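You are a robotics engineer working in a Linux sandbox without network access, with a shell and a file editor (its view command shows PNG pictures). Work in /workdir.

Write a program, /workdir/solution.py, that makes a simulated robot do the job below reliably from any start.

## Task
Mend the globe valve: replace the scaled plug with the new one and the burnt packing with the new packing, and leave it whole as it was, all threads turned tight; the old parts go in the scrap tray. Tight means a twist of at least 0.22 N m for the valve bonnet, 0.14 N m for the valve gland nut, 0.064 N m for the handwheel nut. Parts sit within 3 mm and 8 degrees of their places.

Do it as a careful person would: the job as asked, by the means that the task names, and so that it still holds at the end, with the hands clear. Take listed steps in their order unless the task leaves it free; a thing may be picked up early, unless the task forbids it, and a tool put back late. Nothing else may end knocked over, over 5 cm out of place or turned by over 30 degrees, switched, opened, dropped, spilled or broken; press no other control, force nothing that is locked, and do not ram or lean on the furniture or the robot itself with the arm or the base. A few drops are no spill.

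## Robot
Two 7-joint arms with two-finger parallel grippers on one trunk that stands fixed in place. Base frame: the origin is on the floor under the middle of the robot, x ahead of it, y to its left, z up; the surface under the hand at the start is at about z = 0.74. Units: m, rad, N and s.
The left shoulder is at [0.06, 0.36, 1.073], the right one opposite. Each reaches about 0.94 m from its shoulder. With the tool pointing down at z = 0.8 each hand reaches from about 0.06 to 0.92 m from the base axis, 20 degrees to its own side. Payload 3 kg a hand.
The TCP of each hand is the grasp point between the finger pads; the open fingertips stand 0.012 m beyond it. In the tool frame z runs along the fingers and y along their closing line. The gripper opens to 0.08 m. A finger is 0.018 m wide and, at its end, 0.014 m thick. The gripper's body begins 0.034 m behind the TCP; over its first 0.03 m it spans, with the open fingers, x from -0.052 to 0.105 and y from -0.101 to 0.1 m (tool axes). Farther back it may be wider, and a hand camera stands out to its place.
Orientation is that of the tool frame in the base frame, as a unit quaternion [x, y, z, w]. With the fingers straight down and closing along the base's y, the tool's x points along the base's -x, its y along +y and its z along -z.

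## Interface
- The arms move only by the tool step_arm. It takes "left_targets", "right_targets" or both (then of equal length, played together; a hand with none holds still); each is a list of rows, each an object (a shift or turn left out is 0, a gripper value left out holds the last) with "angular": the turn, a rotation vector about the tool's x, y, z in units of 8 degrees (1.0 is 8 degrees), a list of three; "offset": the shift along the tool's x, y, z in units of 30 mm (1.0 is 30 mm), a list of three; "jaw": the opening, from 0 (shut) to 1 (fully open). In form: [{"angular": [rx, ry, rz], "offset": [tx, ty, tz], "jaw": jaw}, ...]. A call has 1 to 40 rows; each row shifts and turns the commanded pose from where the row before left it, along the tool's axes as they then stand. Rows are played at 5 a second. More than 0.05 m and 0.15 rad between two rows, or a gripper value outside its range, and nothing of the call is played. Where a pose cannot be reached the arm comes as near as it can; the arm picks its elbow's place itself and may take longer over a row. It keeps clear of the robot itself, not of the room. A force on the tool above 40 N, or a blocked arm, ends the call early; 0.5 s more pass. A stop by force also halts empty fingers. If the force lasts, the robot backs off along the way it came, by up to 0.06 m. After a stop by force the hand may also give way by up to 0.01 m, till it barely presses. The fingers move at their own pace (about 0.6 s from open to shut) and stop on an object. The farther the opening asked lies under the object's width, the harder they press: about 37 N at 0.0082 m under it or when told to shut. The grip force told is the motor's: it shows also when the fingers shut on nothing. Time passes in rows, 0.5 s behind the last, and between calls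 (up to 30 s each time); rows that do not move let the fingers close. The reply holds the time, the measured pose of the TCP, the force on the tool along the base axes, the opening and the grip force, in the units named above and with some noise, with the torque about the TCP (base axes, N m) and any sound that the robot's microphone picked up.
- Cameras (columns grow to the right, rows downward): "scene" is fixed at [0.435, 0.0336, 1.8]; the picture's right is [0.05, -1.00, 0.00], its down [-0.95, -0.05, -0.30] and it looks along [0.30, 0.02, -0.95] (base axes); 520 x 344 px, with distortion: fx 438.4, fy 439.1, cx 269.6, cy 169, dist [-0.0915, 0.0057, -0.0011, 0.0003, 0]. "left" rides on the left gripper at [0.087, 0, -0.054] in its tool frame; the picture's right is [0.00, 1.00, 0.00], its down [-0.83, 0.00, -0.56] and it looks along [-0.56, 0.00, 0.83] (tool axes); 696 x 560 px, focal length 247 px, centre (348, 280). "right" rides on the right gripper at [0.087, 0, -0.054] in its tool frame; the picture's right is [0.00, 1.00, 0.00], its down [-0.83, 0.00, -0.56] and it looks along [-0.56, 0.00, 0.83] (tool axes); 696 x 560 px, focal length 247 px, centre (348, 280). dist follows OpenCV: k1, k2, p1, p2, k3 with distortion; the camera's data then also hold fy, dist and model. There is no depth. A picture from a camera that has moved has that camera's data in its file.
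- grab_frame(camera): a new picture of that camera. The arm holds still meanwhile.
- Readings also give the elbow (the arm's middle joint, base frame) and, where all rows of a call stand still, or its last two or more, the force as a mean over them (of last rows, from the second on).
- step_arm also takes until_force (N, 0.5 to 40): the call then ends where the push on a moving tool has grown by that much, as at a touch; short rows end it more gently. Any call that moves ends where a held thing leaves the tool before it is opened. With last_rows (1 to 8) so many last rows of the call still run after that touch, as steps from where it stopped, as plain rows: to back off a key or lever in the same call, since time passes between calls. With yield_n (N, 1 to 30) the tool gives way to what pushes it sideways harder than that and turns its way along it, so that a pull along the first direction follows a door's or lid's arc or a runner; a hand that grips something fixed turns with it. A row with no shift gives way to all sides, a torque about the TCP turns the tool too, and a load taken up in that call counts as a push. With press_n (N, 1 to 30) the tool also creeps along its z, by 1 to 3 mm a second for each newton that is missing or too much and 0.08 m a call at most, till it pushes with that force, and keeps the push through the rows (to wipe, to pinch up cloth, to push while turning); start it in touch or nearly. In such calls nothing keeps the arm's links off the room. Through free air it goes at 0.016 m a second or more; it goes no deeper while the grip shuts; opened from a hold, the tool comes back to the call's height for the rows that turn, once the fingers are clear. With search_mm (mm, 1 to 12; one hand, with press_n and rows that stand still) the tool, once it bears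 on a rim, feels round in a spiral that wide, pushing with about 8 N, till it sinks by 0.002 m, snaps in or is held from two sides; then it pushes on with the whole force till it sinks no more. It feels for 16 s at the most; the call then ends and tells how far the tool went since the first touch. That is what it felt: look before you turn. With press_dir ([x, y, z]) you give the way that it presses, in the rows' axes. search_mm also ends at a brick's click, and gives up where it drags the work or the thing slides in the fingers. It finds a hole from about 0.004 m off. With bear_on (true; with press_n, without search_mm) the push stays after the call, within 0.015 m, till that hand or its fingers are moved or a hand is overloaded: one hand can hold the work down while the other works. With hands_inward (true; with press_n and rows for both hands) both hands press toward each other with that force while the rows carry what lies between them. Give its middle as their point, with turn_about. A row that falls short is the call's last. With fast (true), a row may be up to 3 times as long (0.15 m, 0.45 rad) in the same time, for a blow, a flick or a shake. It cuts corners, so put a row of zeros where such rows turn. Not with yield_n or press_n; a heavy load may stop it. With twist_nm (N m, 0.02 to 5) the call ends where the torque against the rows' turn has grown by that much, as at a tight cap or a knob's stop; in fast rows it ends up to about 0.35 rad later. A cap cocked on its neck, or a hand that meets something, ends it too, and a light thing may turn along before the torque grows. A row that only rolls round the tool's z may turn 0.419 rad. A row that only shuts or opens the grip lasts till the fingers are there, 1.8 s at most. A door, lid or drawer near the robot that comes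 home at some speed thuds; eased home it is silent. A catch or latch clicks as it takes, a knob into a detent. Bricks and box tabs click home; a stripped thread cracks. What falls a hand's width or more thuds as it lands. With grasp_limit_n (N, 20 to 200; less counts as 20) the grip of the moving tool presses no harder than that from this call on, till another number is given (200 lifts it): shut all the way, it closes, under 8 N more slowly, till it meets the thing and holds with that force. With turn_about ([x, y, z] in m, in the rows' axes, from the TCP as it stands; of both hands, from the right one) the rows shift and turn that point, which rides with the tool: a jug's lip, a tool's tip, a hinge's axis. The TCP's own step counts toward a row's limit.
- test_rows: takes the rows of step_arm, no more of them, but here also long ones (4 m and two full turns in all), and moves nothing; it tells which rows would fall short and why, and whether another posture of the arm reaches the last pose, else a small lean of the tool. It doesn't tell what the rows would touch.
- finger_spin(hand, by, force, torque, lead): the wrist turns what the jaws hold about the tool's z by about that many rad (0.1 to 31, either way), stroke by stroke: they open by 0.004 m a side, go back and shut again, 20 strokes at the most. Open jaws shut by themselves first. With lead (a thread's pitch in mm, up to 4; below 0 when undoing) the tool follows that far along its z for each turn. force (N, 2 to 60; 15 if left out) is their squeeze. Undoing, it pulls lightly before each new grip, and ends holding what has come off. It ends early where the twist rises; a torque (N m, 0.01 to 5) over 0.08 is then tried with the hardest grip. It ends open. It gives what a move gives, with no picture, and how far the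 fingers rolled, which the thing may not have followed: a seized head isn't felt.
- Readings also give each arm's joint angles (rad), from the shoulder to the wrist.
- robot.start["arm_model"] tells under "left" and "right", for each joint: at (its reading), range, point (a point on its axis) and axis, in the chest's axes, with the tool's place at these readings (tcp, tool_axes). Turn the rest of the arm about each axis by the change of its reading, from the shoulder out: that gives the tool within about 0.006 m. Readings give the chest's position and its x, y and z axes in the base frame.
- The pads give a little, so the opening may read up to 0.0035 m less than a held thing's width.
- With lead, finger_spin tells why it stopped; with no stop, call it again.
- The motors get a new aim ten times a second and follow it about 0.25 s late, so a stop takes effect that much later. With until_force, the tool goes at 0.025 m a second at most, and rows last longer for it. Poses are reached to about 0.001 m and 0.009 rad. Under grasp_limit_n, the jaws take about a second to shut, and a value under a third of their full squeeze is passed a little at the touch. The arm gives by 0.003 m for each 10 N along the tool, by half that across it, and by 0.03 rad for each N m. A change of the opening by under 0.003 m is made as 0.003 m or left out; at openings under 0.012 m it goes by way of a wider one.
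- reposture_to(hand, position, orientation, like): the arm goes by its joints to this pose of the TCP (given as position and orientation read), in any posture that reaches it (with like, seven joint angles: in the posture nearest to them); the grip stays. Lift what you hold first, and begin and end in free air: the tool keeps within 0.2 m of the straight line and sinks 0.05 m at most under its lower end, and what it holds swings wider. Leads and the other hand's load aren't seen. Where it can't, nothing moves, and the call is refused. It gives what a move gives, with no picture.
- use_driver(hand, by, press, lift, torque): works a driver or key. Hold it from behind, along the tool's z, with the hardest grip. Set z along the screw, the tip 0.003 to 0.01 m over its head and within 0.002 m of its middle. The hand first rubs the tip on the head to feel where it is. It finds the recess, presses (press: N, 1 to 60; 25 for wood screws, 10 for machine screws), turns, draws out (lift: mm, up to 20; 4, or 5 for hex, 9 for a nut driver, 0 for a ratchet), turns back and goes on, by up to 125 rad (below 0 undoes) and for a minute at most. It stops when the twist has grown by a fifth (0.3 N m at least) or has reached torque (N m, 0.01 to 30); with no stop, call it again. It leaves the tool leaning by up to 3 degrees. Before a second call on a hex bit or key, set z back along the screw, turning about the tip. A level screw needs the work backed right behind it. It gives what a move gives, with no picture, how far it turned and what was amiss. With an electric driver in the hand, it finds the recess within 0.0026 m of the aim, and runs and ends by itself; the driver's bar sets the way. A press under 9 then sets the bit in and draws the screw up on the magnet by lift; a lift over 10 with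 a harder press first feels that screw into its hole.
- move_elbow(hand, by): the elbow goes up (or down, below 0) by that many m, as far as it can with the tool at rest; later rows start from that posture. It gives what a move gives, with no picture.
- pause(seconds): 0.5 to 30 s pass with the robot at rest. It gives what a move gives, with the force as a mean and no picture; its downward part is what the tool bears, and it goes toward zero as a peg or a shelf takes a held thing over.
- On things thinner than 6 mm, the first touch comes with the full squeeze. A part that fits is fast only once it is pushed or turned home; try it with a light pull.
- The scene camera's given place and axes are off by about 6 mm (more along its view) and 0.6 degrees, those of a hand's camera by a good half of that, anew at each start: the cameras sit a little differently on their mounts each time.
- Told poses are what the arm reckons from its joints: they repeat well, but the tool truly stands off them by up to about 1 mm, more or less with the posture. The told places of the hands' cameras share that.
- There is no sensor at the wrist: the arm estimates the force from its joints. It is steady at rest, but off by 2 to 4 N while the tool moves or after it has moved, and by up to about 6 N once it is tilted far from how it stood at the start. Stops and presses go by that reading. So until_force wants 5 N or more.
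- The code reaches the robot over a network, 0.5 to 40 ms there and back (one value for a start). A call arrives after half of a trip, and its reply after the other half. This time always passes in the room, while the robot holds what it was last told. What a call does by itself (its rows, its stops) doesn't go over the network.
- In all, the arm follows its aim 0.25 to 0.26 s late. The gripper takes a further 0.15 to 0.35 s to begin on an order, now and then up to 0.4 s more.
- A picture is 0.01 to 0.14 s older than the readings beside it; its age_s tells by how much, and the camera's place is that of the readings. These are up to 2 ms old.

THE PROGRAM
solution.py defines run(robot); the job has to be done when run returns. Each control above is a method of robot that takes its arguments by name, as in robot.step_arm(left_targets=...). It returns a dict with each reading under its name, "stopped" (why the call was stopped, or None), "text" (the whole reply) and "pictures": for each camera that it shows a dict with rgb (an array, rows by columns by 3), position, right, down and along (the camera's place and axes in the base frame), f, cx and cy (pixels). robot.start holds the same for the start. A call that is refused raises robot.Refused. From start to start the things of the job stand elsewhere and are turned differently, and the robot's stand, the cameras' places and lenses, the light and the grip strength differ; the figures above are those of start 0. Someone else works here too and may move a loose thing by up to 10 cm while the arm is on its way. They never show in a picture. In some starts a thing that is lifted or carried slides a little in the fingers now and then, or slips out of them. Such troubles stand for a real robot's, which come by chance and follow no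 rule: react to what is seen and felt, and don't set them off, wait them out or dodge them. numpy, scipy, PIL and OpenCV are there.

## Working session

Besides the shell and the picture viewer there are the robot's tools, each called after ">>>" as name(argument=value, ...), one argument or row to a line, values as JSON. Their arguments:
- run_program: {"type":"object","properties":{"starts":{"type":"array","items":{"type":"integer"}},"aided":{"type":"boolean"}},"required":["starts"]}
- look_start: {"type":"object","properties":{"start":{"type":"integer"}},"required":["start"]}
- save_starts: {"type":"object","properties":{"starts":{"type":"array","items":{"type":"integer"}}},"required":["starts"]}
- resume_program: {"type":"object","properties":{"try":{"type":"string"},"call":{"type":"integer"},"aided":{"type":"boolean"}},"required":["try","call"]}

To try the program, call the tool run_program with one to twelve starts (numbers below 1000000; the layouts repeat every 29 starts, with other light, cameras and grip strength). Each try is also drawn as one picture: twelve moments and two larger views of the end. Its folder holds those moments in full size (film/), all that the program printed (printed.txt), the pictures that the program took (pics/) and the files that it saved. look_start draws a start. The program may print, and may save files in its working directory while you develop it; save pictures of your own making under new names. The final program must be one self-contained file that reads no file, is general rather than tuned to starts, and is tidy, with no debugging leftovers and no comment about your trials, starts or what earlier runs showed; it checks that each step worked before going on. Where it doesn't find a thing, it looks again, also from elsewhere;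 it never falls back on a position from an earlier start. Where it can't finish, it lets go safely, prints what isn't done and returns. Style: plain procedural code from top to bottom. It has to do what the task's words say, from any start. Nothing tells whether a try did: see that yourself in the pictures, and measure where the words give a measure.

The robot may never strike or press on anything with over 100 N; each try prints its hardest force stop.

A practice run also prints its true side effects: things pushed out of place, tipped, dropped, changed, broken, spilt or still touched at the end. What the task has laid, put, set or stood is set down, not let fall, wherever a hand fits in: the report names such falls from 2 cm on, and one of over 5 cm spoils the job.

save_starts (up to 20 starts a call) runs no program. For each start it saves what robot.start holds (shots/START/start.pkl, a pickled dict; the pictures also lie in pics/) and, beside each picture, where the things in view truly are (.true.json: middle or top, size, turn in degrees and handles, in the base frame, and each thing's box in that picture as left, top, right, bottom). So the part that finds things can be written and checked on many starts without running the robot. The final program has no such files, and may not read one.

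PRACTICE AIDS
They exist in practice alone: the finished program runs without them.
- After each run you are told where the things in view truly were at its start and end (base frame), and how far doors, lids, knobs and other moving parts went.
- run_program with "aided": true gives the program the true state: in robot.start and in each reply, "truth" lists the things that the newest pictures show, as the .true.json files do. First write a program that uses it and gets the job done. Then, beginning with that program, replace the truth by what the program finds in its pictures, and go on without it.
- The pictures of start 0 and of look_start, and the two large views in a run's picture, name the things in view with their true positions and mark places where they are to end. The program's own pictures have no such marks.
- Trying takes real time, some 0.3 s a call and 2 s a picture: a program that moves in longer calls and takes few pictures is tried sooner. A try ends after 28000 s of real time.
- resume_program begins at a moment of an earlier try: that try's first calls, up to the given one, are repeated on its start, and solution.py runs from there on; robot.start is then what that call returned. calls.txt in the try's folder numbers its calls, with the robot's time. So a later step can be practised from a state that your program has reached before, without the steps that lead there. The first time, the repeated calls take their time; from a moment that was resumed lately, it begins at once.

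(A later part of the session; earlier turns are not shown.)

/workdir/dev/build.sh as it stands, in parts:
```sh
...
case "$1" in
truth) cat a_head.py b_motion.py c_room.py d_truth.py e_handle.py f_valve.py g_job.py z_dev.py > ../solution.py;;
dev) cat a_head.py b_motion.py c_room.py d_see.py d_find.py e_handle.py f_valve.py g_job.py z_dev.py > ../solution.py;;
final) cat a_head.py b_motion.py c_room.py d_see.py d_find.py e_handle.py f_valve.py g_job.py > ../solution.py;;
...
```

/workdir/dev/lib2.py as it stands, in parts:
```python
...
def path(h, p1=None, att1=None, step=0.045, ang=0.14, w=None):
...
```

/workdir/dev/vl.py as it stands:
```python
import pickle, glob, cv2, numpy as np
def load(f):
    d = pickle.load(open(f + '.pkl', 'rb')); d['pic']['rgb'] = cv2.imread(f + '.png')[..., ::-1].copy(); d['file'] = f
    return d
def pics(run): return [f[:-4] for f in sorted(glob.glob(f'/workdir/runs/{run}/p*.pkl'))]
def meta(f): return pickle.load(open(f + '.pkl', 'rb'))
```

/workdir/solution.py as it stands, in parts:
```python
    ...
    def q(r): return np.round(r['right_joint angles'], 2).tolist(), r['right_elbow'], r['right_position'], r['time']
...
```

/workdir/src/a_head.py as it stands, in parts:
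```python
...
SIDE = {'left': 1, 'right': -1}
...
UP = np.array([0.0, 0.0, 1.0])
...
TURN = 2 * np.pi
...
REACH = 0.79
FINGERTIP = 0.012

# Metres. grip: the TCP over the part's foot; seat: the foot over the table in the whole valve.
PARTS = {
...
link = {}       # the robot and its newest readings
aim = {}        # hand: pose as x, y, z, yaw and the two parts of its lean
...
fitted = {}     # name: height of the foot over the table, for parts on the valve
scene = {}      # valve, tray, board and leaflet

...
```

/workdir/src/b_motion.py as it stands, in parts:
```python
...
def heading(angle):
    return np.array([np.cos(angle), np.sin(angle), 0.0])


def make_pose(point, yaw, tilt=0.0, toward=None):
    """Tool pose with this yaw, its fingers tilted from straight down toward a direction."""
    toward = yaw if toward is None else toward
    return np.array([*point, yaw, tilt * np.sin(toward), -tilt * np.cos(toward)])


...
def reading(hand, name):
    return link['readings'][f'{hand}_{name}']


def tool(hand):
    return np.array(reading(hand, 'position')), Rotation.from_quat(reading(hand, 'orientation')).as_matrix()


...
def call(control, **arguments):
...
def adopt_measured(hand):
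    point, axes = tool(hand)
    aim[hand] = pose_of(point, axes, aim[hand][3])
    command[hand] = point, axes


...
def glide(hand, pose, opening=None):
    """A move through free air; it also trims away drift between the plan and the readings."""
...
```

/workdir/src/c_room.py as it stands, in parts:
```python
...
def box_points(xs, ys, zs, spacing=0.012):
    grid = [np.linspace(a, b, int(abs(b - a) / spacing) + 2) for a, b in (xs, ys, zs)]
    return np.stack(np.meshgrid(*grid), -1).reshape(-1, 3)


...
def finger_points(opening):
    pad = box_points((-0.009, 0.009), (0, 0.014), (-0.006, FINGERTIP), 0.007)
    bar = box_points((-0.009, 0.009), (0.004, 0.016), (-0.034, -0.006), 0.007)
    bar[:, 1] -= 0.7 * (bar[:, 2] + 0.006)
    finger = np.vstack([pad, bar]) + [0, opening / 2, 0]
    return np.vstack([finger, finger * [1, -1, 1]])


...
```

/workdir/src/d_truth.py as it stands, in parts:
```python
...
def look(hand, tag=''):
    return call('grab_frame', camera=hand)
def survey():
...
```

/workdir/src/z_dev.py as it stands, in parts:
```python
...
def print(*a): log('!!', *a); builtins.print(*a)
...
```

View /workdir/pics/m.png

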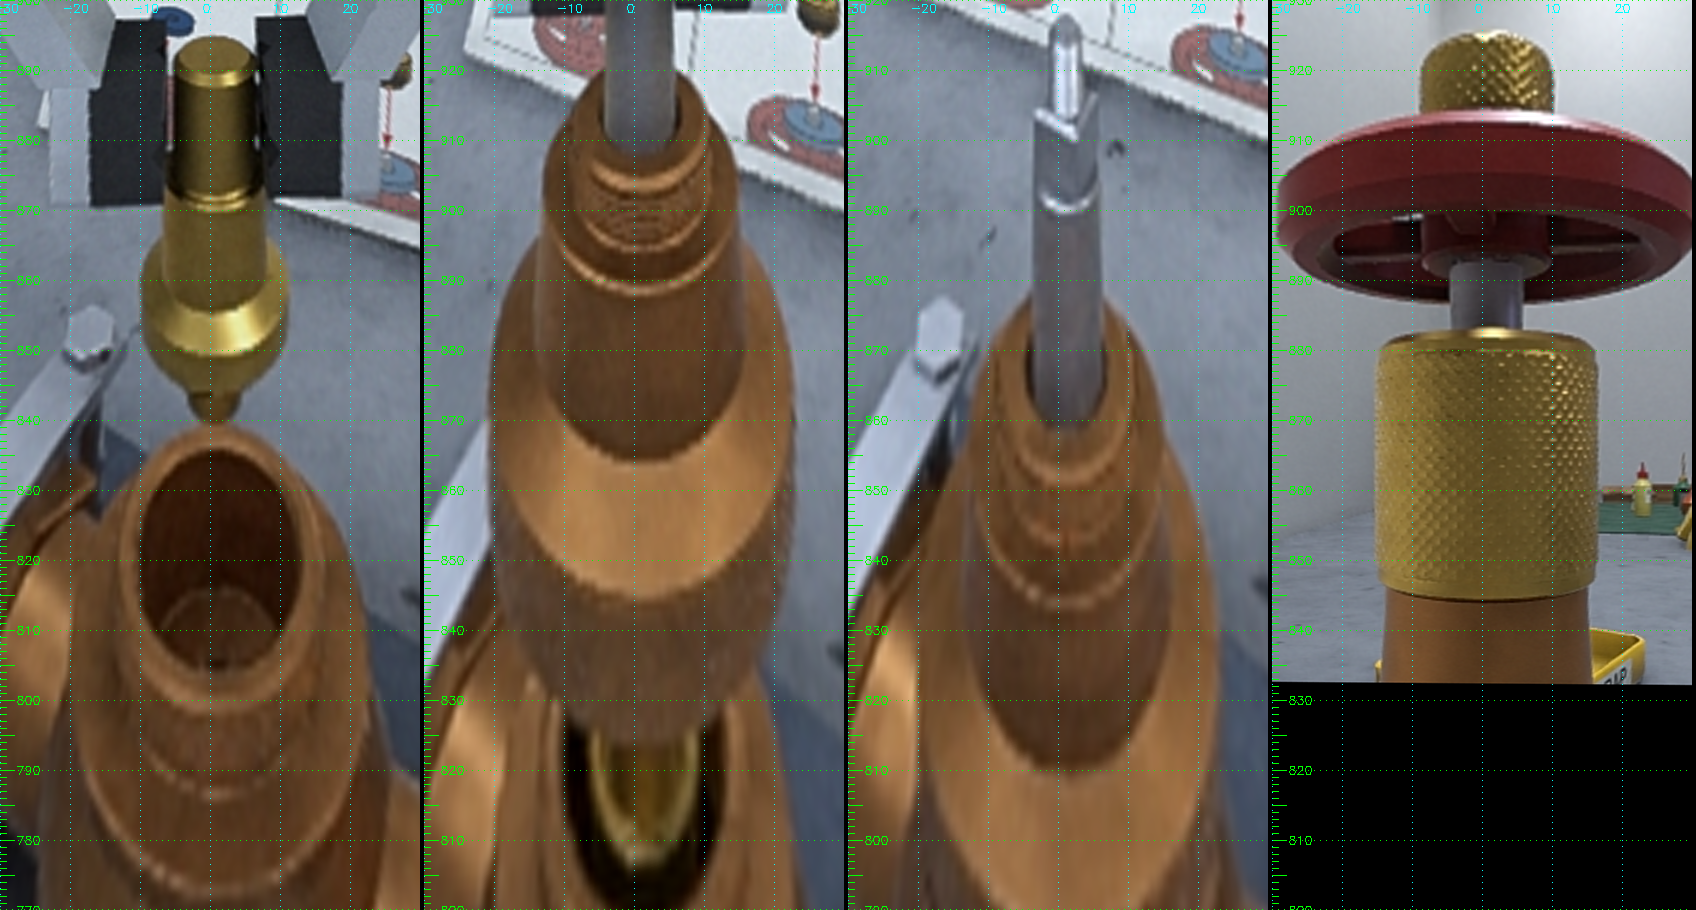

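```bash
cd /workdir; cat > dev/cal1.py <<'E'
import sys; sys.path.insert(0,'/workdir/dev')
import vl, cv2, numpy as np, itertools, time
from scipy.spatial.transform import Rotation
from scipy.optimize import least_squares
np.set_printoptions(precision=2,suppress=True,linewidth=200)
TABLE=0.74
def frame(pic, e):
    A=np.array([pic['right'],pic['down'],pic['along']]).T
    return pic['position']+A@e[:3], A@Rotation.from_rotvec(e[3:6]).as_matrix()
def ground(pic, e, uv, z=TABLE):
    p,A=frame(pic,e); d=np.c_[(uv-[pic['cx']-.5,pic['cy']-.5])/pic['f'],np.ones(len(uv))]@A.T
    return p+d*((z-p[2])/d[:,2])[:,None]
def proj(pic,e,P):
    p,A=frame(pic,e); q=(P-p)@A
    return q[...,:2]/np.maximum(q[...,2:],1e-3)*pic['f']+[pic['cx']-.5,pic['cy']-.5]
def top(pic,e,c,half=0.3,res=0.001):
    s=np.arange(-half,half,res); P=np.stack([*np.meshgrid(c[0]+s,c[1]+s,indexing='ij'),np.full((len(s),len(s)),TABLE)],-1)
    uv=proj(pic,e,P).astype(np.float32)
    g=cv2.remap(np.log(pic['rgb'].astype(np.float32).mean(2)+20),uv[...,0],uv[...,1],cv2.INTER_CUBIC,borderValue=np.nan)
    g=np.nan_to_num(cv2.GaussianBlur(g,(0,0),1.0)-cv2.GaussianBlur(g,(0,0),5))
    return g,P
def calibrate(P_,verbose=False):
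    e=np.zeros(6)
    for it in range(2):
        M=[]
        for a,b in itertools.combinations(P_,2):
            c=(a['position']+b['position'])/2
            (ga,P),(gb,_)=top(a,e,c),top(b,e,c)
            r=16 if it==0 else 4; A=[];B=[]
            for i in range(40,560,24):
                for j in range(40,560,24):
                    t=ga[i-16:i+16,j-16:j+16]; w=gb[i-16-r:i+16+r,j-16-r:j+16+r]
                    if (t==0).any() or (w==0).any() or t.std()>0.06: continue
                    m=cv2.matchTemplate(w,t,cv2.TM_CCOEFF_NORMED); u,v=np.unravel_index(m.argmax(),m.shape)
                    if m[u,v]>0.75 and 0<u<2*r and 0<v<2*r:
                        du=(m[u-1,v]-m[u+1,v])/2/(m[u-1,v]-2*m[u,v]+m[u+1,v]); dv=(m[u,v-1]-m[u,v+1])/2/(m[u,v-1]-2*m[u,v]+m[u,v+1])
                        A.append(P[i,j]); B.append(P[i,j]+0.001*np.array([u+du-r,v+dv-r,0]))
            if A: M.append((a,b,proj(a,e,np.array(A)),proj(b,e,np.array(B))))
        def res(x): return np.r_[np.concatenate([(ground(a,x,ua)-ground(b,x,ub))[:,:2].ravel() for a,b,ua,ub in M])/0.0003, x/[.004,.004,.004,.007,.007,.007]]
        s=least_squares(res,e,loss='soft_l1',x_scale=0.001); s=least_squares(res,s.x,loss='cauchy',x_scale=0.001); e=s.x
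    return e,[len(m[2]) for m in M],np.median(np.abs(s.fun))*0.3
if __name__=='__main__':
  for run in ['031_start0','031_start5','031_start9','031_start14','031_start18','031_start23']:
    D=[vl.load(f) for f in vl.pics(run)[:13]]
    for h in ('left','right'):
        for tags in (('calib',),('calib','survey')):
            t=time.time(); e,n,r=calibrate([d['pic'] for d in D if d['hand']==h and d['tag'] in tags])
            print(run,h[0],len(tags),e[:3]*1000,np.degrees(e[3:]),sum(n),round(r,2),round(time.time()-t,1))
E
python dev/cal1.py
```

```text
031_start0 l 1 [-1.38  1.89  2.99] [-0.2  -0.34  0.27] 162 0.21 0.7
031_start0 l 2 [-1.79  4.74 -2.27] [-0.04 -0.16 -0.11] 1110 0.54 3.7
031_start0 r 1 [ 0.91 -0.58  4.99] [ 0.21 -0.04 -0.07] 51 0.27 0.5
031_start0 r 2 [0.94 0.72 1.75] [ 0.26 -0.07 -0.  ] 407 0.35 2.3
031_start5 l 1 [-6.75 -0.93 -5.21] [ 0.39  1.82 -3.36] 230 0.12 0.5
031_start5 l 2 [-0.56 -1.42 -4.14] [ 0.41 -0.42 -0.02] 1960 0.23 3.3
031_start5 r 1 [-20.59   3.38   7.92] [ -0.26   7.93 -11.24] 181 0.14 0.5
031_start5 r 2 [-0.31  1.21  6.85] [-0.26 -0.04  0.31] 1419 0.26 2.2
031_start9 l 1 [-2.31 -1.15  7.02] [ 0.07 -0.2   0.17] 166 0.13 0.4
031_start9 l 2 [-2.23 -1.68  7.68] [ 0.03 -0.16  0.08] 1559 0.2 3.1
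031_start9 r 1 [-4.37 -2.56 -0.08] [ 0.02 -0.06  0.37] 189 0.16 0.5
031_start9 r 2 [-4.26 -2.29 -0.06] [ 0.06  0.09 -0.06] 1613 0.22 2.4
031_start14 l 1 [ 0.02  2.41 -0.16] [ 0.14 -0.04  0.07] 95 0.24 0.4
031_start14 l 2 [-0.39  1.34  5.06] [ 0.24 -0.09  0.42] 772 0.36 3.4
031_start14 r 1 [-3.73 -1.77 -2.45] [0.2  0.14 0.22] 36 0.18 0.5
031_start14 r 2 [-3.72 -0.92 -2.94] [0.32 0.15 0.21] 319 0.21 2.6
031_start18 l 1 [ 5.16 -1.87  5.15] [ 0.09  0.12 -0.1 ] 286 0.14 0.5
031_start18 l 2 [ 5.26 -1.14  1.99] [ 0.04  0.14 -0.22] 1888 0.35 3.4
031_start18 r 1 [-18.3    3.59   0.55] [ 0.05  6.1  -8.59] 231 0.15 0.5
031_start18 r 2 [-2.    1.68  0.59] [ 0.03 -0.08  0.46] 1579 0.2 2.4
031_start23 l 1 [-0.23  0.1  -2.76] [ 0.17 -0.02 -0.15] 196 0.17 0.5
031_start23 l 2 [-0.42 -0.73 -0.07] [ 0.16  0.03 -0.24] 1695 0.26 3.2
031_start23 r 1 [ 2.28  0.3  -3.63] [-0.29 -0.01  0.04] 98 0.3 0.5
031_start23 r 2 [ 1.48 -0.07 -4.02] [-0.33  0.05  0.17] 757 0.29 2.4
```

```bash
cd /workdir; python - <<'E'
import pickle,cv2,numpy as np
ims=[]
def pj(P):
    q=(np.array(P)-[0.087,0,-0.054]); r=np.array([0,1,0]); d=np.array([-0.83,0,-0.56]); a=np.array([-0.56,0,0.83])
    return np.array([348+247*(q@r)/(q@a),280+247*(q@d)/(q@a)])
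for k,h in ((0,'left'),(3,'right'),(7,'left'),(11,'right')):
    s=pickle.load(open(f'shots/{k}/start.pkl','rb')); im=s['pictures'][h]['rgb']
    x0,y0=425,335; c=im[y0:y0+105,x0:x0+85]; c=(255*(c/255.)**0.55).astype(np.uint8); c=cv2.resize(c,None,fx=5,fy=5,interpolation=cv2.INTER_CUBIC)
    for x in (-0.009,0.009):
        for y in (0.04,0.05):
            for z in (-0.006,0.012):
                u=(pj([x,y,z])-[x0,y0])*5; cv2.circle(c,(int(u[0]),int(u[1])),3,(255,0,0) if x>0 else (0,255,0),-1)
    ims.append(c)
print(s['pictures']['left']['position'],s['left_position'],s['pictures']['left']['down'],s['pictures']['left']['f'])
cv2.imwrite('pics/m.png',np.hstack(ims)[...,::-1])
E
```

```text
[0.5464 0.274  1.2399] [0.6334, 0.2744, 1.1868] [0.8268 0.0029 0.5626] 247.2
```

View /workdir/pics/m.png

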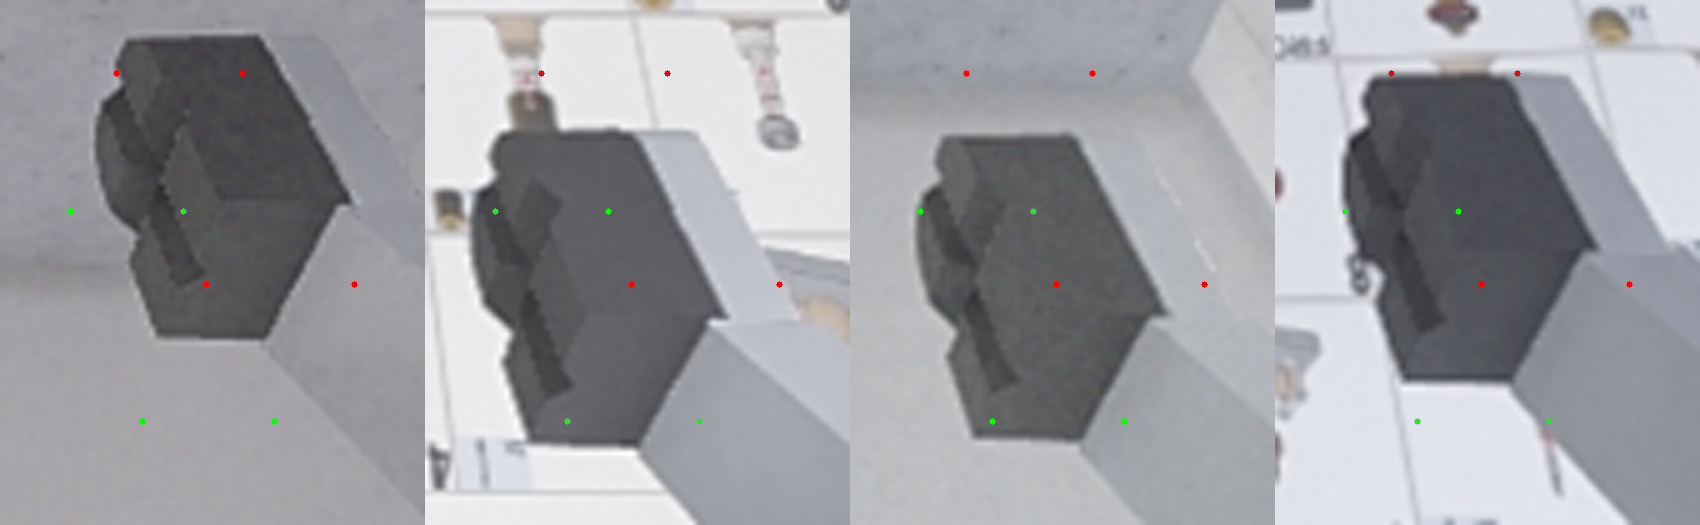

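```bash
cd /workdir; cat > src/d_see.py <<'E'


# ---------------------------------------------------------------- pictures

def view_of(hand, picture):
    """A picture with its camera's true place, even colours and maps of its edges."""
    shift, turn, white = cameras[hand]
    axes = np.column_stack([picture['right'], picture['down'], picture['along']])
    colours = cv2.GaussianBlur(picture['rgb'].astype(np.float32), (0, 0), 0.7) / white
    dx, dy = (cv2.Sobel(np.sqrt(colours + 0.05), cv2.CV_32F, *order, scale=0.125) for order in ((1, 0), (0, 1)))
    edges = np.dstack([(dx * dx - dy * dy).mean(2), (2 * dx * dy).mean(2), (dx * dx + dy * dy).mean(2)])
    grain = cv2.GaussianBlur(edges[..., :2] / (edges[..., 2:] + FAINT ** 2), (0, 0), 0.6)
    return dict(eye=picture['position'] + axes @ shift, axes=axes @ turn, focal=picture['f'], colours=colours,
                centre=np.array([picture['cx'], picture['cy']]) - 0.5, edges=edges, grain=grain,
                clear=np.ones(colours.shape[:2], np.float32))


def project(view, points):
    local = (points - view['eye']) @ view['axes']
    return view['centre'] + view['focal'] * local[..., :2] / np.maximum(local[..., 2:], 1e-3)


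def back_project(view, pixels, z):
    rays = np.insert((pixels - view['centre']) / view['focal'], 2, 1, axis=-1) @ view['axes'].T
    return view['eye'] + rays * (z - view['eye'][2]) / np.minimum(rays[..., 2:], -0.05)


def sample(image, pixels, method=cv2.INTER_LINEAR):
    """Values of an image at an array of pixels with one or two leading axes."""
    values = cv2.remap(image, np.atleast_3d(pixels.T).T.astype(np.float32) if pixels.ndim == 3 else
                       pixels[None].astype(np.float32), None, method)
    return values if pixels.ndim == 3 else values[0]


def blank_out(view, points):
    hull = cv2.convexHull(np.clip(project(view, points), -3000, 3000).astype(np.int32))
    cv2.fillConvexPoly(view['clear'], hull, 0)


def look(hand):
    """A new view from a hand, with the parts of it that the hands hide left out."""
    view = view_of(hand, call('grab_frame', camera=hand)['pictures'][hand])
    point, axes = tool(hand)
    fingers = finger_points(reading(hand, 'opening'))
    for side in (-1, 1):
        for part in (fingers[:, 2] >= -0.006, fingers[:, 2] <= -0.006):
            blank_out(view, point + fingers[part & (side * fingers[:, 1] > 0)] @ axes.T)
    blank_out(view, point + box_points((-0.03, 0.03), (-0.1, 0.1), (-0.08, -0.03)) @ axes.T)
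    return view


# ---------------------------------------------------------------- fitting outlines to edges

def dashes(corners, spacing=0.0012):
    """An outline is a set of short dashes, each given by its two ends. These run along a path."""
    paths = [np.linspace(a, b, int(np.linalg.norm(np.subtract(b, a)) / spacing) + 2)
             for a, b in zip(corners, corners[1:])]
    return np.vstack([np.stack([path[:-1], path[1:]], 1) for path in paths])


def ring(radius, z, spacing=0.0012):
    angles = np.linspace(0, TURN, int(TURN * radius / spacing) + 8)
    path = np.column_stack([radius * np.cos(angles), radius * np.sin(angles), np.full(len(angles), z)])
    return np.stack([path[:-1], path[1:]], 1)


def unhidden(sections, outline, eye):
    """The dashes that a turned shape does not hide from the eye."""
    solid = np.zeros((800, 140), np.uint8)
    for section in sections:
        cv2.fillPoly(solid, [np.round(4000 * section).astype(np.int32)], 1)
    solid = cv2.erode(solid, np.ones((3, 3), np.uint8))
    middle = outline.mean(1)
    way = (eye - middle) / np.linalg.norm(eye - middle, axis=1, keepdims=True)
    rays = middle[:, None] + way[:, None] * np.arange(0.001, 0.09, 0.001)[:, None]
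    places = 4000 * np.dstack([np.hypot(rays[..., 0], rays[..., 1]), rays[..., 2]])
    return outline[~sample(solid, places, cv2.INTER_NEAREST).any(1)]


def turned_outline(sections, eye):
    """The rims and the sides of a turned shape as seen from a point in its own frame."""
    outline = [ring(radius, z) for section in sections for radius, z in section if radius > 0]
    toward, away = np.arctan2(eye[1], eye[0]), np.hypot(eye[0], eye[1])
    for section in sections:
        for (r0, z0), (r1, z1) in zip(section, section[1:]):
            if z1 > z0 + 0.002:
                cosine = (r0 + (r1 - r0) / (z1 - z0) * (eye[2] - z0)) / max(away, 1e-6)
                for angle in toward + np.array([-1, 1]) * np.arccos(cosine) if abs(cosine) < 1 else []:
                    outline.append(dashes([r0 * heading(angle) + UP * z0, r1 * heading(angle) + UP * z1]))
    return unhidden(sections, np.vstack(outline), eye)


def normals_of(pixels):
    """Unit normals of projected dashes, and their doubled angles as the edge maps hold them."""
    angle = np.arctan2(*(pixels[:, 0] - pixels[:, 1]).T * [[-1], [1]])
    return np.column_stack([np.cos(angle), np.sin(angle)]), np.column_stack([np.cos(2 * angle), np.sin(2 * angle)])


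def match(view, outline, shifts):
    """How well an outline lies on edges of the picture, from -1 to 1, for each of some shifts."""
    doubled = normals_of(project(view, outline + shifts.mean(0)))[1]
    pixels = project(view, outline.mean(1) + shifts[:, None])
    clear = sample(view['clear'], pixels)
    agreement = (sample(view['grain'], pixels) * doubled).sum(2) * clear
    return agreement.sum(1) / np.maximum(clear.sum(1), 0.6 * len(outline))


def snap(view, pixels, reach):
    """For each projected dash, the best edge across it: its pixel, the normal and a weight."""
    middle, (normal, doubled) = pixels.mean(1), normals_of(pixels)
    steps = np.arange(-reach, reach + 0.1, 0.25)
    edges = sample(view['edges'], middle[:, None] + steps[:, None] * normal[:, None], cv2.INTER_CUBIC)
    strength = (edges[..., :2] * doubled[:, None]).sum(2).clip(0)
    inner = strength[:, 1:-1]
    worth = (inner >= strength[:, :-2]) * (inner > strength[:, 2:]) * inner / (inner + 4 * FAINT ** 2)
    best = (worth * np.exp(-(steps[1:-1] / reach) ** 2)).argmax(1)
    weight = worth[np.arange(len(best)), best] * sample(view['clear'], middle)
    return middle + steps[1:-1][best, None] * normal, normal, weight


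def settle(view, pixels_of, guess, spread):
    """Adjusts some values, each free by about its spread, till the outline lies on the edges."""
    values = guess = np.array(guess, float)
    for reach in (3.5, 2.5, 1.75, 1.75):
        target, normal, weight = snap(view, pixels_of(values), reach)

        def errors(trial):
            misses = ((pixels_of(trial).mean(1) - target) * normal).sum(1)
            return np.append(weight * misses / (1 + misses ** 2) ** 0.25, 2 * (trial - guess) / spread)
        values = least_squares(errors, values, x_scale=spread, diff_step=None, max_nfev=8).x
    return values


def grid(reach, spacing, height=0.0):
    return box_points((-reach, reach), (-reach, reach), (-height, height), spacing)[::1 if height else 2]
E
cat >> dev/vl.py <<'E'
import builtins, sys
def solution(extra=('d_see.py',)):
    G = {}
    for f in ('a_head.py', 'b_motion.py', 'c_room.py') + tuple(extra):
        exec(compile(open('/workdir/src/' + f).read(), f, 'exec'), G)
    np.set_printoptions(precision=2, suppress=True, linewidth=200)
    return G
def draw(view, pixels_list, box=None, sc=4, rgb=None):
    im = np.clip(view['colours'] * 130, 0, 255).astype(np.uint8) if rgb is None else rgb
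    allp = np.vstack([p.reshape(-1, 2) for p in pixels_list])
    if box is None:
        lo = np.maximum(allp.min(0) - 10, 0).astype(int); hi = np.minimum(allp.max(0) + 10, [695, 559]).astype(int)
    else: lo, hi = np.array(box[:2]), np.array(box[2:])
    c = cv2.resize(np.ascontiguousarray(im[lo[1]:hi[1], lo[0]:hi[0]]), None, fx=sc, fy=sc, interpolation=cv2.INTER_CUBIC)
    for P, col in zip(pixels_list, [(0, 255, 0), (255, 0, 255), (0, 255, 255)]):
        for u in (P.mean(1) if P.ndim == 3 else P):
            q = (u - lo + 0.5) * sc - 0.5; cv2.circle(c, (int(q[0] * 16), int(q[1] * 16)), 12, col, -1, cv2.LINE_AA, 4)
    return c[::-1, ::-1].copy()
def sheet(ims, cols, f='/workdir/pics/m.png', labels=None):
    h = max(i.shape[0] for i in ims); w = max(i.shape[1] for i in ims)
    W = np.zeros((h * ((len(ims) + cols - 1) // cols), w * cols, 3), np.uint8)
    for k, i in enumerate(ims):
        W[h * (k // cols):, w * (k % cols):][:i.shape[0], :i.shape[1]] = i
        if labels: cv2.putText(W, labels[k], (w * (k % cols) + 3, h * (k // cols) + 14), 0, 0.45, (255, 255, 0))
    cv2.imwrite(f, W[..., ::-1])
E
python - <<'E'
s=open('/workdir/src/a_head.py').read()
s=s.replace("from scipy.spatial","from scipy.optimize import least_squares\nfrom scipy.spatial")
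s=s.replace("FINGERTIP = 0.012\n","FINGERTIP = 0.012\nFAINT = 0.015   # the slope of brightness, per pixel, at which an edge begins to count\n")
s=s.replace("scene = {} ","cameras = {}    # hand: shift and turn of the camera on its mount, and the table's colour in it\nscene = {} ")
open('/workdir/src/a_head.py','w').write(s)
s=open('/workdir/src/d_see.py').read()
a=s.index("    values = cv2.remap(image, np.atleast"); b=s.index("def blank_out")
s=s[:a]+"""    if pixels.ndim == 2:
        return sample(image, pixels[None], method)[0]
    return cv2.remap(image, pixels.astype(np.float32), None, method)


"""+s[b:]
open('/workdir/src/d_see.py','w').write(s)
E
cat > dev/pad1.py <<'E'
import sys; sys.path.insert(0,'/workdir/dev')
import vl, pickle, numpy as np
G=vl.solution(); globals().update({k:v for k,v in G.items() if not k.startswith('__')})
def pad_outline(w,d):
    a,b,z0,b2,xf=d
    y=w/2
    one=np.vstack([dashes([(0.009,y+a+.001,0.012),(0.009,y+b-.0005,0.012)],0.0006),dashes([(0.009,y+b,0.0115),(0.009,y+b,z0+.001)],0.0006),
                   dashes([(0.007,y+b2,z0),(xf+.001,y+b2,z0)],0.0012),dashes([(xf,y+b2-.0005,z0),(xf,y+a+.0005,z0)],0.0006), dashes([(xf,y+a,z0+.0005),(xf,y+a,z0+.005)],0.0006)])
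    return np.vstack([one,one*[1,-1,1]])
d=np.array([0.001,0.011,-0.003,0.011,-0.009])
rows=[];ims=[]
for k in range(29):
  s=pickle.load(open(f'shots/{k}/start.pkl','rb'))
  for h in ('left','right'):
    cameras[h]=(np.zeros(3),np.eye(3),np.median(s['pictures'][h]['rgb'].reshape(-1,3),0).astype(np.float32))
    v=view_of(h,s['pictures'][h]); p=np.array(s[h+'_position']); R=Rotation.from_quat(s[h+'_orientation']).as_matrix(); w=s[h+'_opening']
    O=p+pad_outline(w,d)@R.T
    S=grid(0.012,0.0009,0.012)@v['axes'].T
    m=np.concatenate([match(v,O[::2],c) for c in np.array_split(S,4)]); sh=S[m.argmax()]
    def pix(x): return project(v,p+(pad_outline(w,d)@Rotation.from_rotvec(R.T@v['axes'][:,2]*x[3]).as_matrix().T)@R.T+x[:3])
    x=settle(v,pix,[*sh,0],np.array([.01,.01,.01,.01]))
    t,n,wt=snap(v,pix(x),2.5); res=((t-pix(x).mean(1))*n).sum(1)
    rows.append([*(1000*R.T@x[:3]),np.degrees(x[3]),m.max(),np.sqrt(np.average(res**2,weights=wt))])
    if k in (0,3,7,11) and h=='left': ims.append(vl.draw(v,[pix(x)[:len(O)//2]],sc=6))
rows=np.array(rows); print(rows.mean(0),rows.std(0),rows.min(0),rows.max(0)); vl.sheet(ims,4)
E
time python dev/pad1.py
```

```text
[-2.36  0.28 -0.78 -0.03  0.82  0.84] [3.11 2.38 3.17 0.22 0.05 0.07] [-10.56  -5.42  -8.27  -0.46   0.69   0.67] [4.88 5.45 4.72 0.51 0.91 0.99]
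real	0m11.232s
user	0m11.024s
sys	0m0.775s
```

View /workdir/pics/m.png

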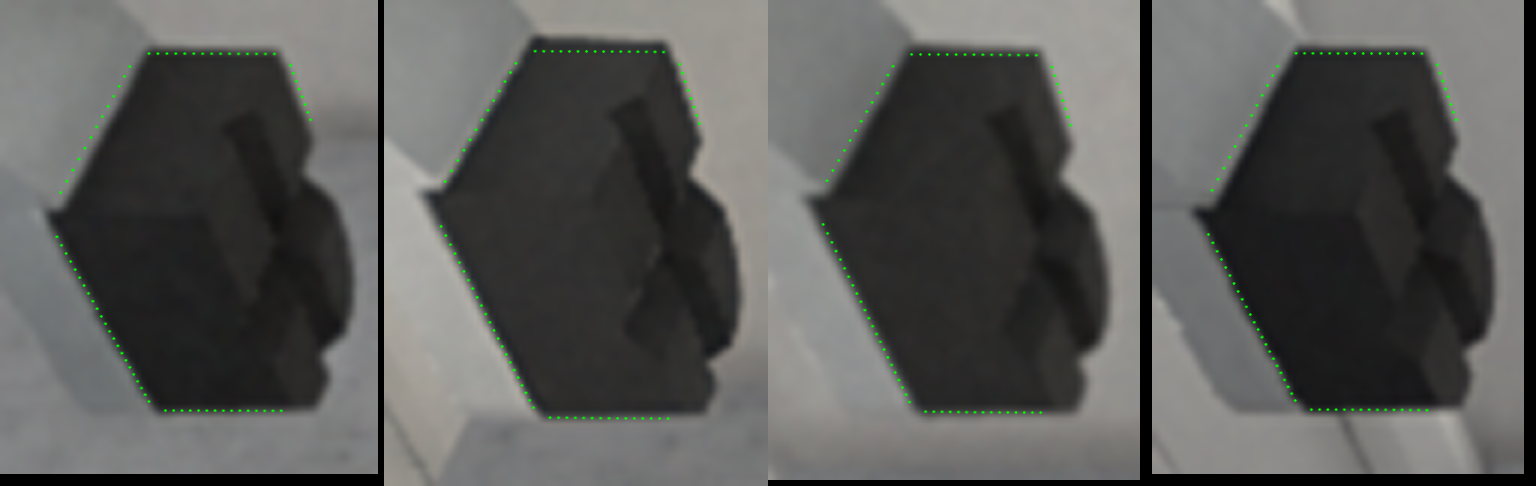

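```bash
cd /workdir; cat > dev/pad2.py <<'E'
import sys; sys.path.insert(0,'/workdir/dev')
import vl, pickle, numpy as np
G=vl.solution(); globals().update({k:v for k,v in G.items() if not k.startswith('__')})
def seg(a,b,n): p=np.linspace(a,b,n+1); return np.stack([p[:-1],p[1:]],1)
def pad_outline(w,d):
    a,b,z0,b2,xf,b3=d
    y=w/2
    one=np.vstack([seg((0.009,y+a+.002,0.012),(0.009,y+b-.001,0.012),12),seg((0.009,y+b,0.011),(0.009,y+b,z0+.001),16),
                   seg((0.007,y+b2,z0),(xf+.001,y+b3,z0),12),seg((xf,y+b3-.001,z0),(xf,y+a+.001,z0),12), seg((xf,y+a,z0+.001),(xf,y+a,z0+.005),5)])
    return np.vstack([one,one*[1,-1,1]])
d=np.array([0.001,0.011,-0.0035,0.0102,-0.009,0.0102])
groups=[]
for run in ['030_start1','030_start3','031_start0','031_start5','031_start14','031_start23']:
    D=[vl.load(f) for f in vl.pics(run)]
    for h in ('left','right'):
        sel={}
        for e in D:
            if e['hand']==h and not e['held'] and e['tag']!='end': sel.setdefault(round(e['state'][h+'_opening'],2),[]).append(e)
        if len(sel)>2: groups.append([(h,e['pic'],e['state']) for v in sel.values() for e in v[:2]])
for k in range(29):
    s=pickle.load(open(f'shots/{k}/start.pkl','rb'))
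    for h in ('left','right'): groups.append([(h,s['pictures'][h],s)])
def prep(h,pic,s):
    cameras[h]=(np.zeros(3),np.eye(3),np.median(pic['rgb'].reshape(-1,3),0).astype(np.float32))
    v=view_of(h,pic); v.pop('colours'); return v,np.array(s[h+'_position']),Rotation.from_quat(s[h+'_orientation']).as_matrix(),s[h+'_opening']
def pix(q,d,x):
    v,p,R,w=q
    return project(v,p+(pad_outline(w,d)@Rotation.from_rotvec(np.array([-.56,0,.83])*x[3]).as_matrix().T+x[:3])@R.T)
S=grid(0.012,0.001,0.012)
X=[];M=[]
for g in groups:
    qs=[prep(*e) for e in g]; v,p,R,w=qs[0]
    m=np.concatenate([match(v,(p+pad_outline(w,d)@R.T)[::2],c@R.T) for c in np.array_split(S,4)])
    x=settle(v,lambda x:pix(qs[0],d,x),[*S[m.argmax()],0],np.array([.01,.01,.01,.01])); X.append(x)
    mm=[]
    for q in qs:
        xx=settle(q[0],lambda x:pix(q,d,x),x,np.array([.01,.01,.01,.01]))
        mm.append((({k:q[0][k] for k in ('eye','axes','focal','centre')},*q[1:]),snap(q[0],pix(q,d,xx),2.5)))
    M.append(mm)
X=np.array(X)
def res_g(d,x,mm): return np.concatenate([w*((pix(q,d,x).mean(1)-t)*n).sum(1) for q,(t,n,w) in mm])
for it in range(6):
    A=np.zeros((6,6));b=np.zeros(6);keep=[];tot=[]
    for x,mm in zip(X,M):
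        r=res_g(d,x,mm); W=1/(1+(r/0.4)**2)**.5; tot.append(np.sqrt(np.mean((r*W)**2)))
        Jd=np.array([(res_g(d+1e-5*e,x,mm)-r)/1e-5 for e in np.eye(6)]).T*W[:,None]; Jx=np.array([(res_g(d,x+1e-5*e,mm)-r)/1e-5 for e in np.eye(4)]).T*W[:,None]; r=r*W
        P=np.linalg.pinv(Jx); Jp=Jd-Jx@(P@Jd); A+=Jp.T@Jp; b-=Jp.T@r; keep.append((P,Jd,r))
    st=np.linalg.solve(A,b); d=d+st
    X=X+np.array([-P@(r+Jd@st) for P,Jd,r in keep])
print(d*1000,np.mean(tot)); n=len(groups)-58
print(X[n:].mean(0)*1000,X[n:].std(0)*1000)
for x,mm in zip(X[:n],M[:n]):
    print(x*1000,'|',[ (round(m[0][3]*1000),(1000*(least_squares(lambda y:res_g(d,y,[m]),x,loss='cauchy',f_scale=.4,x_scale=.001).x-x))[[0,1,2]].round(1).tolist()) for m in mm[:7:2]])
E
time python dev/pad2.py
```

```text
[ 0.19 10.03 -3.7   8.52 -7.5   8.5 ] 0.17250417298280346
[-0.8   0.28 -1.94 -0.44] [3.04 2.35 3.16 4.39]
[-0.16 -0.92 -2.17 -8.87] | [(80, [0.5, 0.0, -0.2]), (35, [1.4, -0.7, -0.1]), (72, [-0.3, 0.1, -0.0]), (46, [1.1, -0.6, 0.2])]
[-3.64  0.03 -2.18  9.89] | [(80, [0.2, -0.2, -0.4]), (34, [0.2, -0.1, -0.1]), (72, [-0.2, 0.0, -0.0]), (47, [0.7, 0.1, 0.1])]
[ 1.84 -0.55 -2.8  -1.2 ] | [(80, [-0.2, -0.2, 0.3]), (34, [-1.0, -1.4, 0.1]), (71, [-0.2, 0.5, 0.4]), (47, [-1.8, -2.0, 0.6])]
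[ 5.88  0.52 -6.19 -6.38] | [(80, [-0.5, -0.3, 0.3]), (34, [-2.2, -0.7, 0.5]), (71, [-0.3, 0.6, 0.6]), (47, [-2.3, -1.0, 0.5])]
[-3.4   3.06  0.02 -7.94] | [(80, [-0.1, -0.2, -0.1]), (34, [-2.4, -0.6, 1.0]), (71, [-0.0, 0.3, 0.3]), (46, [-1.4, -0.8, 0.3])]
[-2.39 -2.69  2.43 -2.99] | [(80, [0.0, -0.4, -0.2]), (34, [-1.8, -0.2, 0.1]), (72, [0.8, 0.3, -0.2]), (46, [-1.6, -0.2, 0.0])]
real	0m16.936s
user	0m16.214s
sys	0m0.871s
```

```bash
cd /workdir; cat > dev/pad3.py <<'E'
exec(open('/workdir/dev/pad2.py').read().split('groups=[]')[0])
d=np.array([0.19,10.03,-3.7,8.52,-7.5,8.5])/1000
def prep(h,pic,s):
    cameras[h]=(np.zeros(3),np.eye(3),np.median(pic['rgb'].reshape(-1,3),0).astype(np.float32))
    v=view_of(h,pic); return v,np.array(s[h+'_position']),Rotation.from_quat(s[h+'_orientation']).as_matrix(),s[h+'_opening']
def pix(q,x,e=(0,0,0)):
    v,p,R,w=q; O=pad_outline(w,d); n=len(O)//2; O[:n,:,1]+=e[0]; O[n:,:,1]+=e[1]; O[...,2]+=e[2]
    return project(v,p+(O@Rotation.from_rotvec(np.array([-.56,0,.83])*x[3]).as_matrix().T+x[:3])@R.T)
S=grid(0.012,0.001,0.012)
for run,h in (('031_start0','right'),('030_start1','right'),('030_start3','left')):
    D=[e for e in map(vl.load,vl.pics(run)) if e['hand']==h]; x=None; out=[]
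    for e in D[:30]:
        q=prep(h,e['pic'],e['state']); v,p,R,w=q
        if x is None:
            m=np.concatenate([match(v,(p+pad_outline(w,d)@R.T)[::2],c@R.T) for c in np.array_split(S,4)])
            x=settle(v,lambda x:pix(q,x),[*S[m.argmax()],0],np.array([.01,.01,.01,.01]))
        y=settle(v,lambda y:pix(q,x,y),[0,0,0],np.ones(3)*.003)
        out.append(f"{e['file'][-3:]} w={w*1000:.1f}{'H' if e['held'] else ''} {(y*1000).round(1).tolist()}")
    print(run,x*1000,'; '.join(out))
E
python dev/pad3.py
```

```text
031_start0 [ 1.65 -0.74 -2.47 -1.49] 004 w=80.1 [0.0, 0.0, -0.0]; 019 w=80.1 [-1.4, -1.0, -0.3]; 021 w=80.1 [1.2, 0.1, -0.8]; 024 w=80.1 [0.9, -1.0, 0.9]; 036 w=80.1 [-0.3, -0.5, 0.0]; 038 w=80.1 [-0.2, -0.4, 0.1]; 049 w=34.5 [-1.0, -1.0, -0.7]; 080 w=34.2 [0.5, 1.3, -0.3]; 089 w=71.1 [0.6, 0.7, 0.1]; 101 w=71.2 [0.5, -1.1, -0.3]; 105 w=47.3 [-0.7, -1.1, -0.8]; 131 w=47.3 [0.4, 0.7, -0.1]; 135 w=34.3 [0.4, 1.0, -0.3]; 147 w=34.5 [-0.6, -0.1, 0.0]; 151 w=46.6 [0.8, 1.2, -0.0]; 231 w=34.5 [0.5, 1.0, 0.3]; 243 w=34.5 [-0.2, 0.4, -0.3]; 247 w=27.5 [0.5, 1.1, 0.0]; 259 w=29.6 [0.3, 1.1, 0.0]; 269 w=29.6 [-0.6, -0.0, -0.0]
030_start1 [ 0.32 -0.88 -2.41 -9.42] 004 w=80.0 [-0.0, 0.0, 0.0]; 016 w=80.0 [-0.0, 0.2, 0.1]; 018 w=80.0 [-0.1, 0.2, 0.0]; 029 w=34.6 [-1.2, -1.1, 0.7]; 060 w=33.9 [-0.7, 0.8, -0.7]; 069 w=71.7 [-0.3, 0.5, -0.3]; 081 w=71.4 [-0.8, 0.7, -0.5]; 085 w=46.4 [-0.5, -0.9, 0.8]; 109 w=46.4 [-0.3, 0.5, -0.3]; 113 w=34.6 [-0.7, 0.9, -0.7]; 125 w=34.6 [-0.5, 0.6, -0.6]; 129 w=45.8 [-0.6, 0.6, -0.5]; 174 w=34.6 [-0.4, 0.8, -0.4]; 186 w=34.6 [-0.4, 0.2, -0.1]; 190 w=27.5 [-0.4, 0.7, -0.5]; 202 w=28.2 [-0.7, 0.9, -0.6]; 206 w=28.2 [-0.8, 0.5, -0.4]; 218 w=29.1 [-0.1, 0.8, -0.3]; 223 w=29.1 [-0.9, 0.8, -0.8]; 231 w=13.8H [-0.6, 0.8, -0.4]; 239 w=29.8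 [-0.8, 0.5, -0.5]; 247 w=9.3H [-0.5, 0.7, -0.3]; 276 w=34.2 [-0.7, 0.5, -0.5]; 285 w=16.6H [-0.6, 0.4, -0.5]; 293 w=46.7 [-0.2, 0.8, -0.5]; 301 w=29.4H [0.0, -0.7, 0.1]; 329 w=21.8 [-0.3, 0.4, 0.1]; 337 w=71.7 [-0.8, 0.8, -0.7]; 346 w=53.4H [-0.5, 0.7, -0.5]; 365 w=34.2 [-0.8, 0.5, -0.7]
030_start3 [-3.38 -0.2  -2.6   8.57] 002 w=80.0 [-0.0, 0.0, -0.0]; 008 w=80.0 [0.2, 0.4, 0.3]; 010 w=80.0 [0.0, 0.6, -0.0]; 012 w=80.0 [0.2, 0.4, 0.1]; 027 w=34.2 [0.1, 0.1, 0.3]; 058 w=33.9 [0.0, 0.6, 0.2]; 067 w=71.9 [-0.0, 0.5, 0.1]; 079 w=71.6 [0.3, 0.7, 0.3]; 083 w=46.7 [0.4, 0.2, 0.7]; 111 w=46.7 [-0.1, 0.6, 0.4]; 115 w=34.8 [0.3, 0.8, 0.2]; 127 w=34.8 [0.0, 0.7, 0.6]; 131 w=45.8 [0.3, 1.0, 0.7]; 184 w=34.5 [0.2, 0.6, 0.6]; 196 w=34.5 [0.5, 1.0, 0.9]; 222 w=27.5 [-0.1, 0.8, -0.1]; 234 w=27.8 [0.5, 1.2, 0.3]; 238 w=27.8 [0.3, 0.9, 0.9]; 250 w=29.3 [0.1, 0.8, 0.2]; 276 w=29.3 [0.1, 0.8, 0.5]; 284 w=11.3H [0.1, 1.1, 0.6]; 292 w=29.3 [0.1, 0.9, 0.1]; 300 w=9.9H [-0.2, 0.9, 0.0]; 308 w=34.8 [0.0, 0.4, 0.6]; 321 w=34.8 [0.5, 0.8, 0.5]; 326 w=34.8 [0.1, 0.8, 0.2]; 335 w=16.8H [-0.0, 0.6, 0.2]; 343 w=34.8 [0.2, 0.7, 0.4]; 352 w=16.8H [0.0, 1.0, 0.4]; 360 w=46.7 [0.1, 0.5, 0.7]
```

```bash
cd /workdir; python - <<'E'
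import pickle,numpy as np
from scipy.spatial.transform import Rotation
P=[];A=[]
for k in range(29):
    s=pickle.load(open(f'shots/{k}/start.pkl','rb'))
    for h in ('left','right'):
        c=s['pictures'][h]; R=Rotation.from_quat(s[h+'_orientation']).as_matrix()
        P.append(R.T@(c['position']-s[h+'_position'])); A.append(R.T@np.array([c['right'],c['down'],c['along']]).T)
print(np.mean(P,0).round(5),np.std(P,0).round(5),np.mean(A,0).round(4),np.std(A,0).max(), {pickle.load(open(f'shots/{k}/start.pkl','rb'))['pictures']['left']['f'] for k in range(29)})
E
cat > /tmp/fix.py <<'E'
import re
new='''MP=np.array([0.087,0,-0.054]); MA=np.array([[0,-0.829,-0.5592],[1,0,0],[0,-0.5592,0.829]])
def toolof(v):
    R=v['axes']@MA.T; return v['eye']-R@MP,R
'''
for f in ('pad2','pad3'):
    s=open(f'/workdir/dev/{f}.py').read()
    s=s.replace("np.array(s[h+'_position']),Rotation.from_quat(s[h+'_orientation']).as_matrix(),","*toolof(v),")
    if f=='pad2': s=s.replace("def seg(",new+"def seg(")
    open(f'/workdir/dev/{f}.py','w').write(s)
E
python /tmp/fix.py; python dev/pad2.py
```

```text
[ 0.0868  -0.00015 -0.0534 ] [0.0008  0.00078 0.00032] [[-1.000e-04 -8.269e-01 -5.623e-01]
 [ 1.000e+00 -2.000e-04  1.000e-04]
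 [-2.000e-04 -5.623e-01  8.270e-01]] 0.0012426054562495866 {247.2}
[-0.24  9.38 -3.39  7.99 -7.44  7.93] 0.15868515652915918
[ 0.62  0.42 -3.06 -0.63] [2.9  2.31 3.11 4.04]
[ 1.41 -2.39 -3.04 -9.58] | [(80, [-0.0, 0.0, 0.0]), (35, [-0.3, -0.0, 0.2]), (72, [0.2, -0.0, -0.1]), (46, [0.0, -0.0, -0.0])]
[-1.43  0.15 -3.73  8.06] | [(80, [-0.1, -0.0, 0.0]), (34, [0.1, -0.0, -0.1]), (72, [-0.0, -0.0, 0.0]), (47, [-0.0, 0.0, 0.0])]
[ 1.4  -0.81 -3.35 -1.6 ] | [(80, [0.0, 0.0, -0.0]), (34, [0.0, -0.0, -0.0]), (71, [0.1, 0.0, -0.0]), (47, [-0.1, -0.0, 0.0])]
[ 5.41  1.08 -6.63 -6.36] | [(80, [0.0, 0.0, -0.0]), (34, [-0.1, 0.0, 0.0]), (71, [0.1, -0.0, -0.0]), (47, [0.0, 0.0, -0.0])]
[-2.79  3.53 -0.72 -4.97] | [(80, [0.0, 0.0, -0.0]), (34, [-0.2, 0.0, 0.1]), (71, [-0.1, -0.0, 0.0]), (46, [0.3, -0.0, -0.1])]
[-1.13 -1.75  1.22 -3.08] | [(80, [-0.1, 0.0, 0.0]), (34, [0.1, -0.0, -0.1]), (72, [0.0, -0.0, -0.0]), (46, [-0.0, -0.0, -0.0])]
```

```bash
cd /workdir; cat src/a_head.py src/b_motion.py > solution.py; cat >> solution.py <<'E'
def run(robot):
    start = robot.start
    np.set_printoptions(precision=2, suppress=True)
    link.update(robot=robot, readings=start, home=set(), holding=None)
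    for hand in SIDE:
        aim[hand] = np.zeros(6); adopt_measured(hand)
    h = 'right'
    def rel(pic):
        p, R = tool(h); A = R.T @ np.array([pic['right'], pic['down'], pic['along']]).T
        return 1000 * (R.T @ (pic['position'] - p) - [0.087, 0, -0.054])
    print('start', rel(start['pictures'][h]))
    for pt, yaw in (([0.55, -0.16, 1.1], 0), ([0.6, -0.1, 1.0], 0.4), ([0.6, -0.1, 1.0], 2.4), ([0.6, -0.1, 0.96], 2.4), ([0.6, -0.1, 0.96], -1.4), ([0.5, -0.3, 0.9], 0.0)):
        glide(h, make_pose(pt, yaw)); p0 = tool(h)[0]
        pic = call('grab_frame', camera=h)['pictures'][h]; a = rel(pic)
        call('pause', seconds=0.5); p1 = tool(h)[0]; b = rel(pic)
        call('pause', seconds=2); p2 = tool(h)[0]
        pic = call('grab_frame', camera=h)['pictures'][h]
        print(1000 * (p0 - pt), 1000 * (p1 - pt), 1000 * (p2 - pt), '|', a, b, rel(pic))
E
```

```text
(no output)
```

>>> run_program(
  starts=[1],
  aided=true,
)

```text
start 1: the program ran to its end; ended at 31 s after 30 calls; force stops 0; side effects: none; picture: runs/033_start1/film.png
truly, at the start (base frame, m): new plug middle [0.574, 0.22, 0.774], turned 75.0 degrees; new packing middle [0.648, 0.367, 0.745], turned 31.0 degrees; red handwheel middle [0.635, -0.02, 0.9], turned -90.0 degrees; wheel washer middle [0.635, -0.02, 0.907], turned -90.0 degrees; valve bonnet middle [0.635, -0.02, 0.836], turned -90.0 degrees; valve gland nut middle [0.635, -0.02, 0.868], turned -90.0 degrees; handwheel nut middle [0.635, -0.02, 0.916], turned -90.0 degrees; globe scrap top [0.661, -0.273, 0.744], turned -114.0 degrees; scrap tray middle [0.661, -0.273, 0.751], turned -114.0 degrees; valve spares board middle [0.622, 0.217, 0.75], turned -85.0 degrees; globe valve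 body middle [0.635, -0.02, 0.781], turned -90.0 degrees
truly, at the end (base frame, m): new plug middle [0.574, 0.22, 0.774], turned 75.0 degrees; new packing middle [0.648, 0.367, 0.745], turned 31.0 degrees; red handwheel middle [0.635, -0.02, 0.9], turned -90.0 degrees; wheel washer middle [0.635, -0.02, 0.907], turned -90.0 degrees; valve bonnet middle [0.635, -0.02, 0.836], turned -90.0 degrees; valve gland nut middle [0.635, -0.02, 0.868], turned -90.0 degrees; handwheel nut middle [0.635, -0.02, 0.916], turned -90.0 degrees; globe scrap top [0.661, -0.273, 0.744], turned -114.0 degrees; scrap tray middle [0.661, -0.273, 0.751], turned -114.0 degrees; globe valve body middle [0.635, -0.02, 0.781], turned -90.0 degrees; valve spares board middle [0.622, 0.217, 0.75], turned -85.0 degrees
start [0.1  1.57 0.2 ]
[ 0.4  0.9 -0.3] [-0.1 -0.2 -0.2] [-0.1 -0.3 -0.1] | [0.1  1.47 0.57] [-0.51  2.67  0.5 ] [0.3  1.67 0.5 ]
[ 0.  -0.6  1. ] [-0.1 -0.2  0.4] [-0.1 -0.2  0.4] | [-0.53  1.74  0.27] [-0.56  0.98 -0.5 ] [-0.77  1.22  0.6 ]
[ 0.1 -0.1  0. ] [ 0.2 -0.2  0.2] [ 0.2 -0.2  0.2] | [-1.4  -0.83  0.26] [-1.55 -1.06  0.46] [-1.63 -0.71  0.06]
[ 0.  -0.7  0.6] [ 0.1 -0.3  0.1] [ 0.1 -0.3  0.1] | [-2.01 -0.53  0.58] [-2.02 -0.08 -0.24] [-2.14 -0.52  0.16]
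[ 0.2 -0.5 -0.3] [ 0.1 -0.2 -0.1] [ 0.1 -0.2 -0.2] | [ 0.95 -0.32  0.3 ] [0.64 0.47 0.5 ] [ 1.27 -0.23  0.1 ]
[-0.1 -0.7 -0.2] [ 0.  -0.4 -0.1] [ 0.  -0.4 -0.1] | [0.2  1.36 0.23] [0.3  0.95 0.33] [0.1  1.35 0.23]
```

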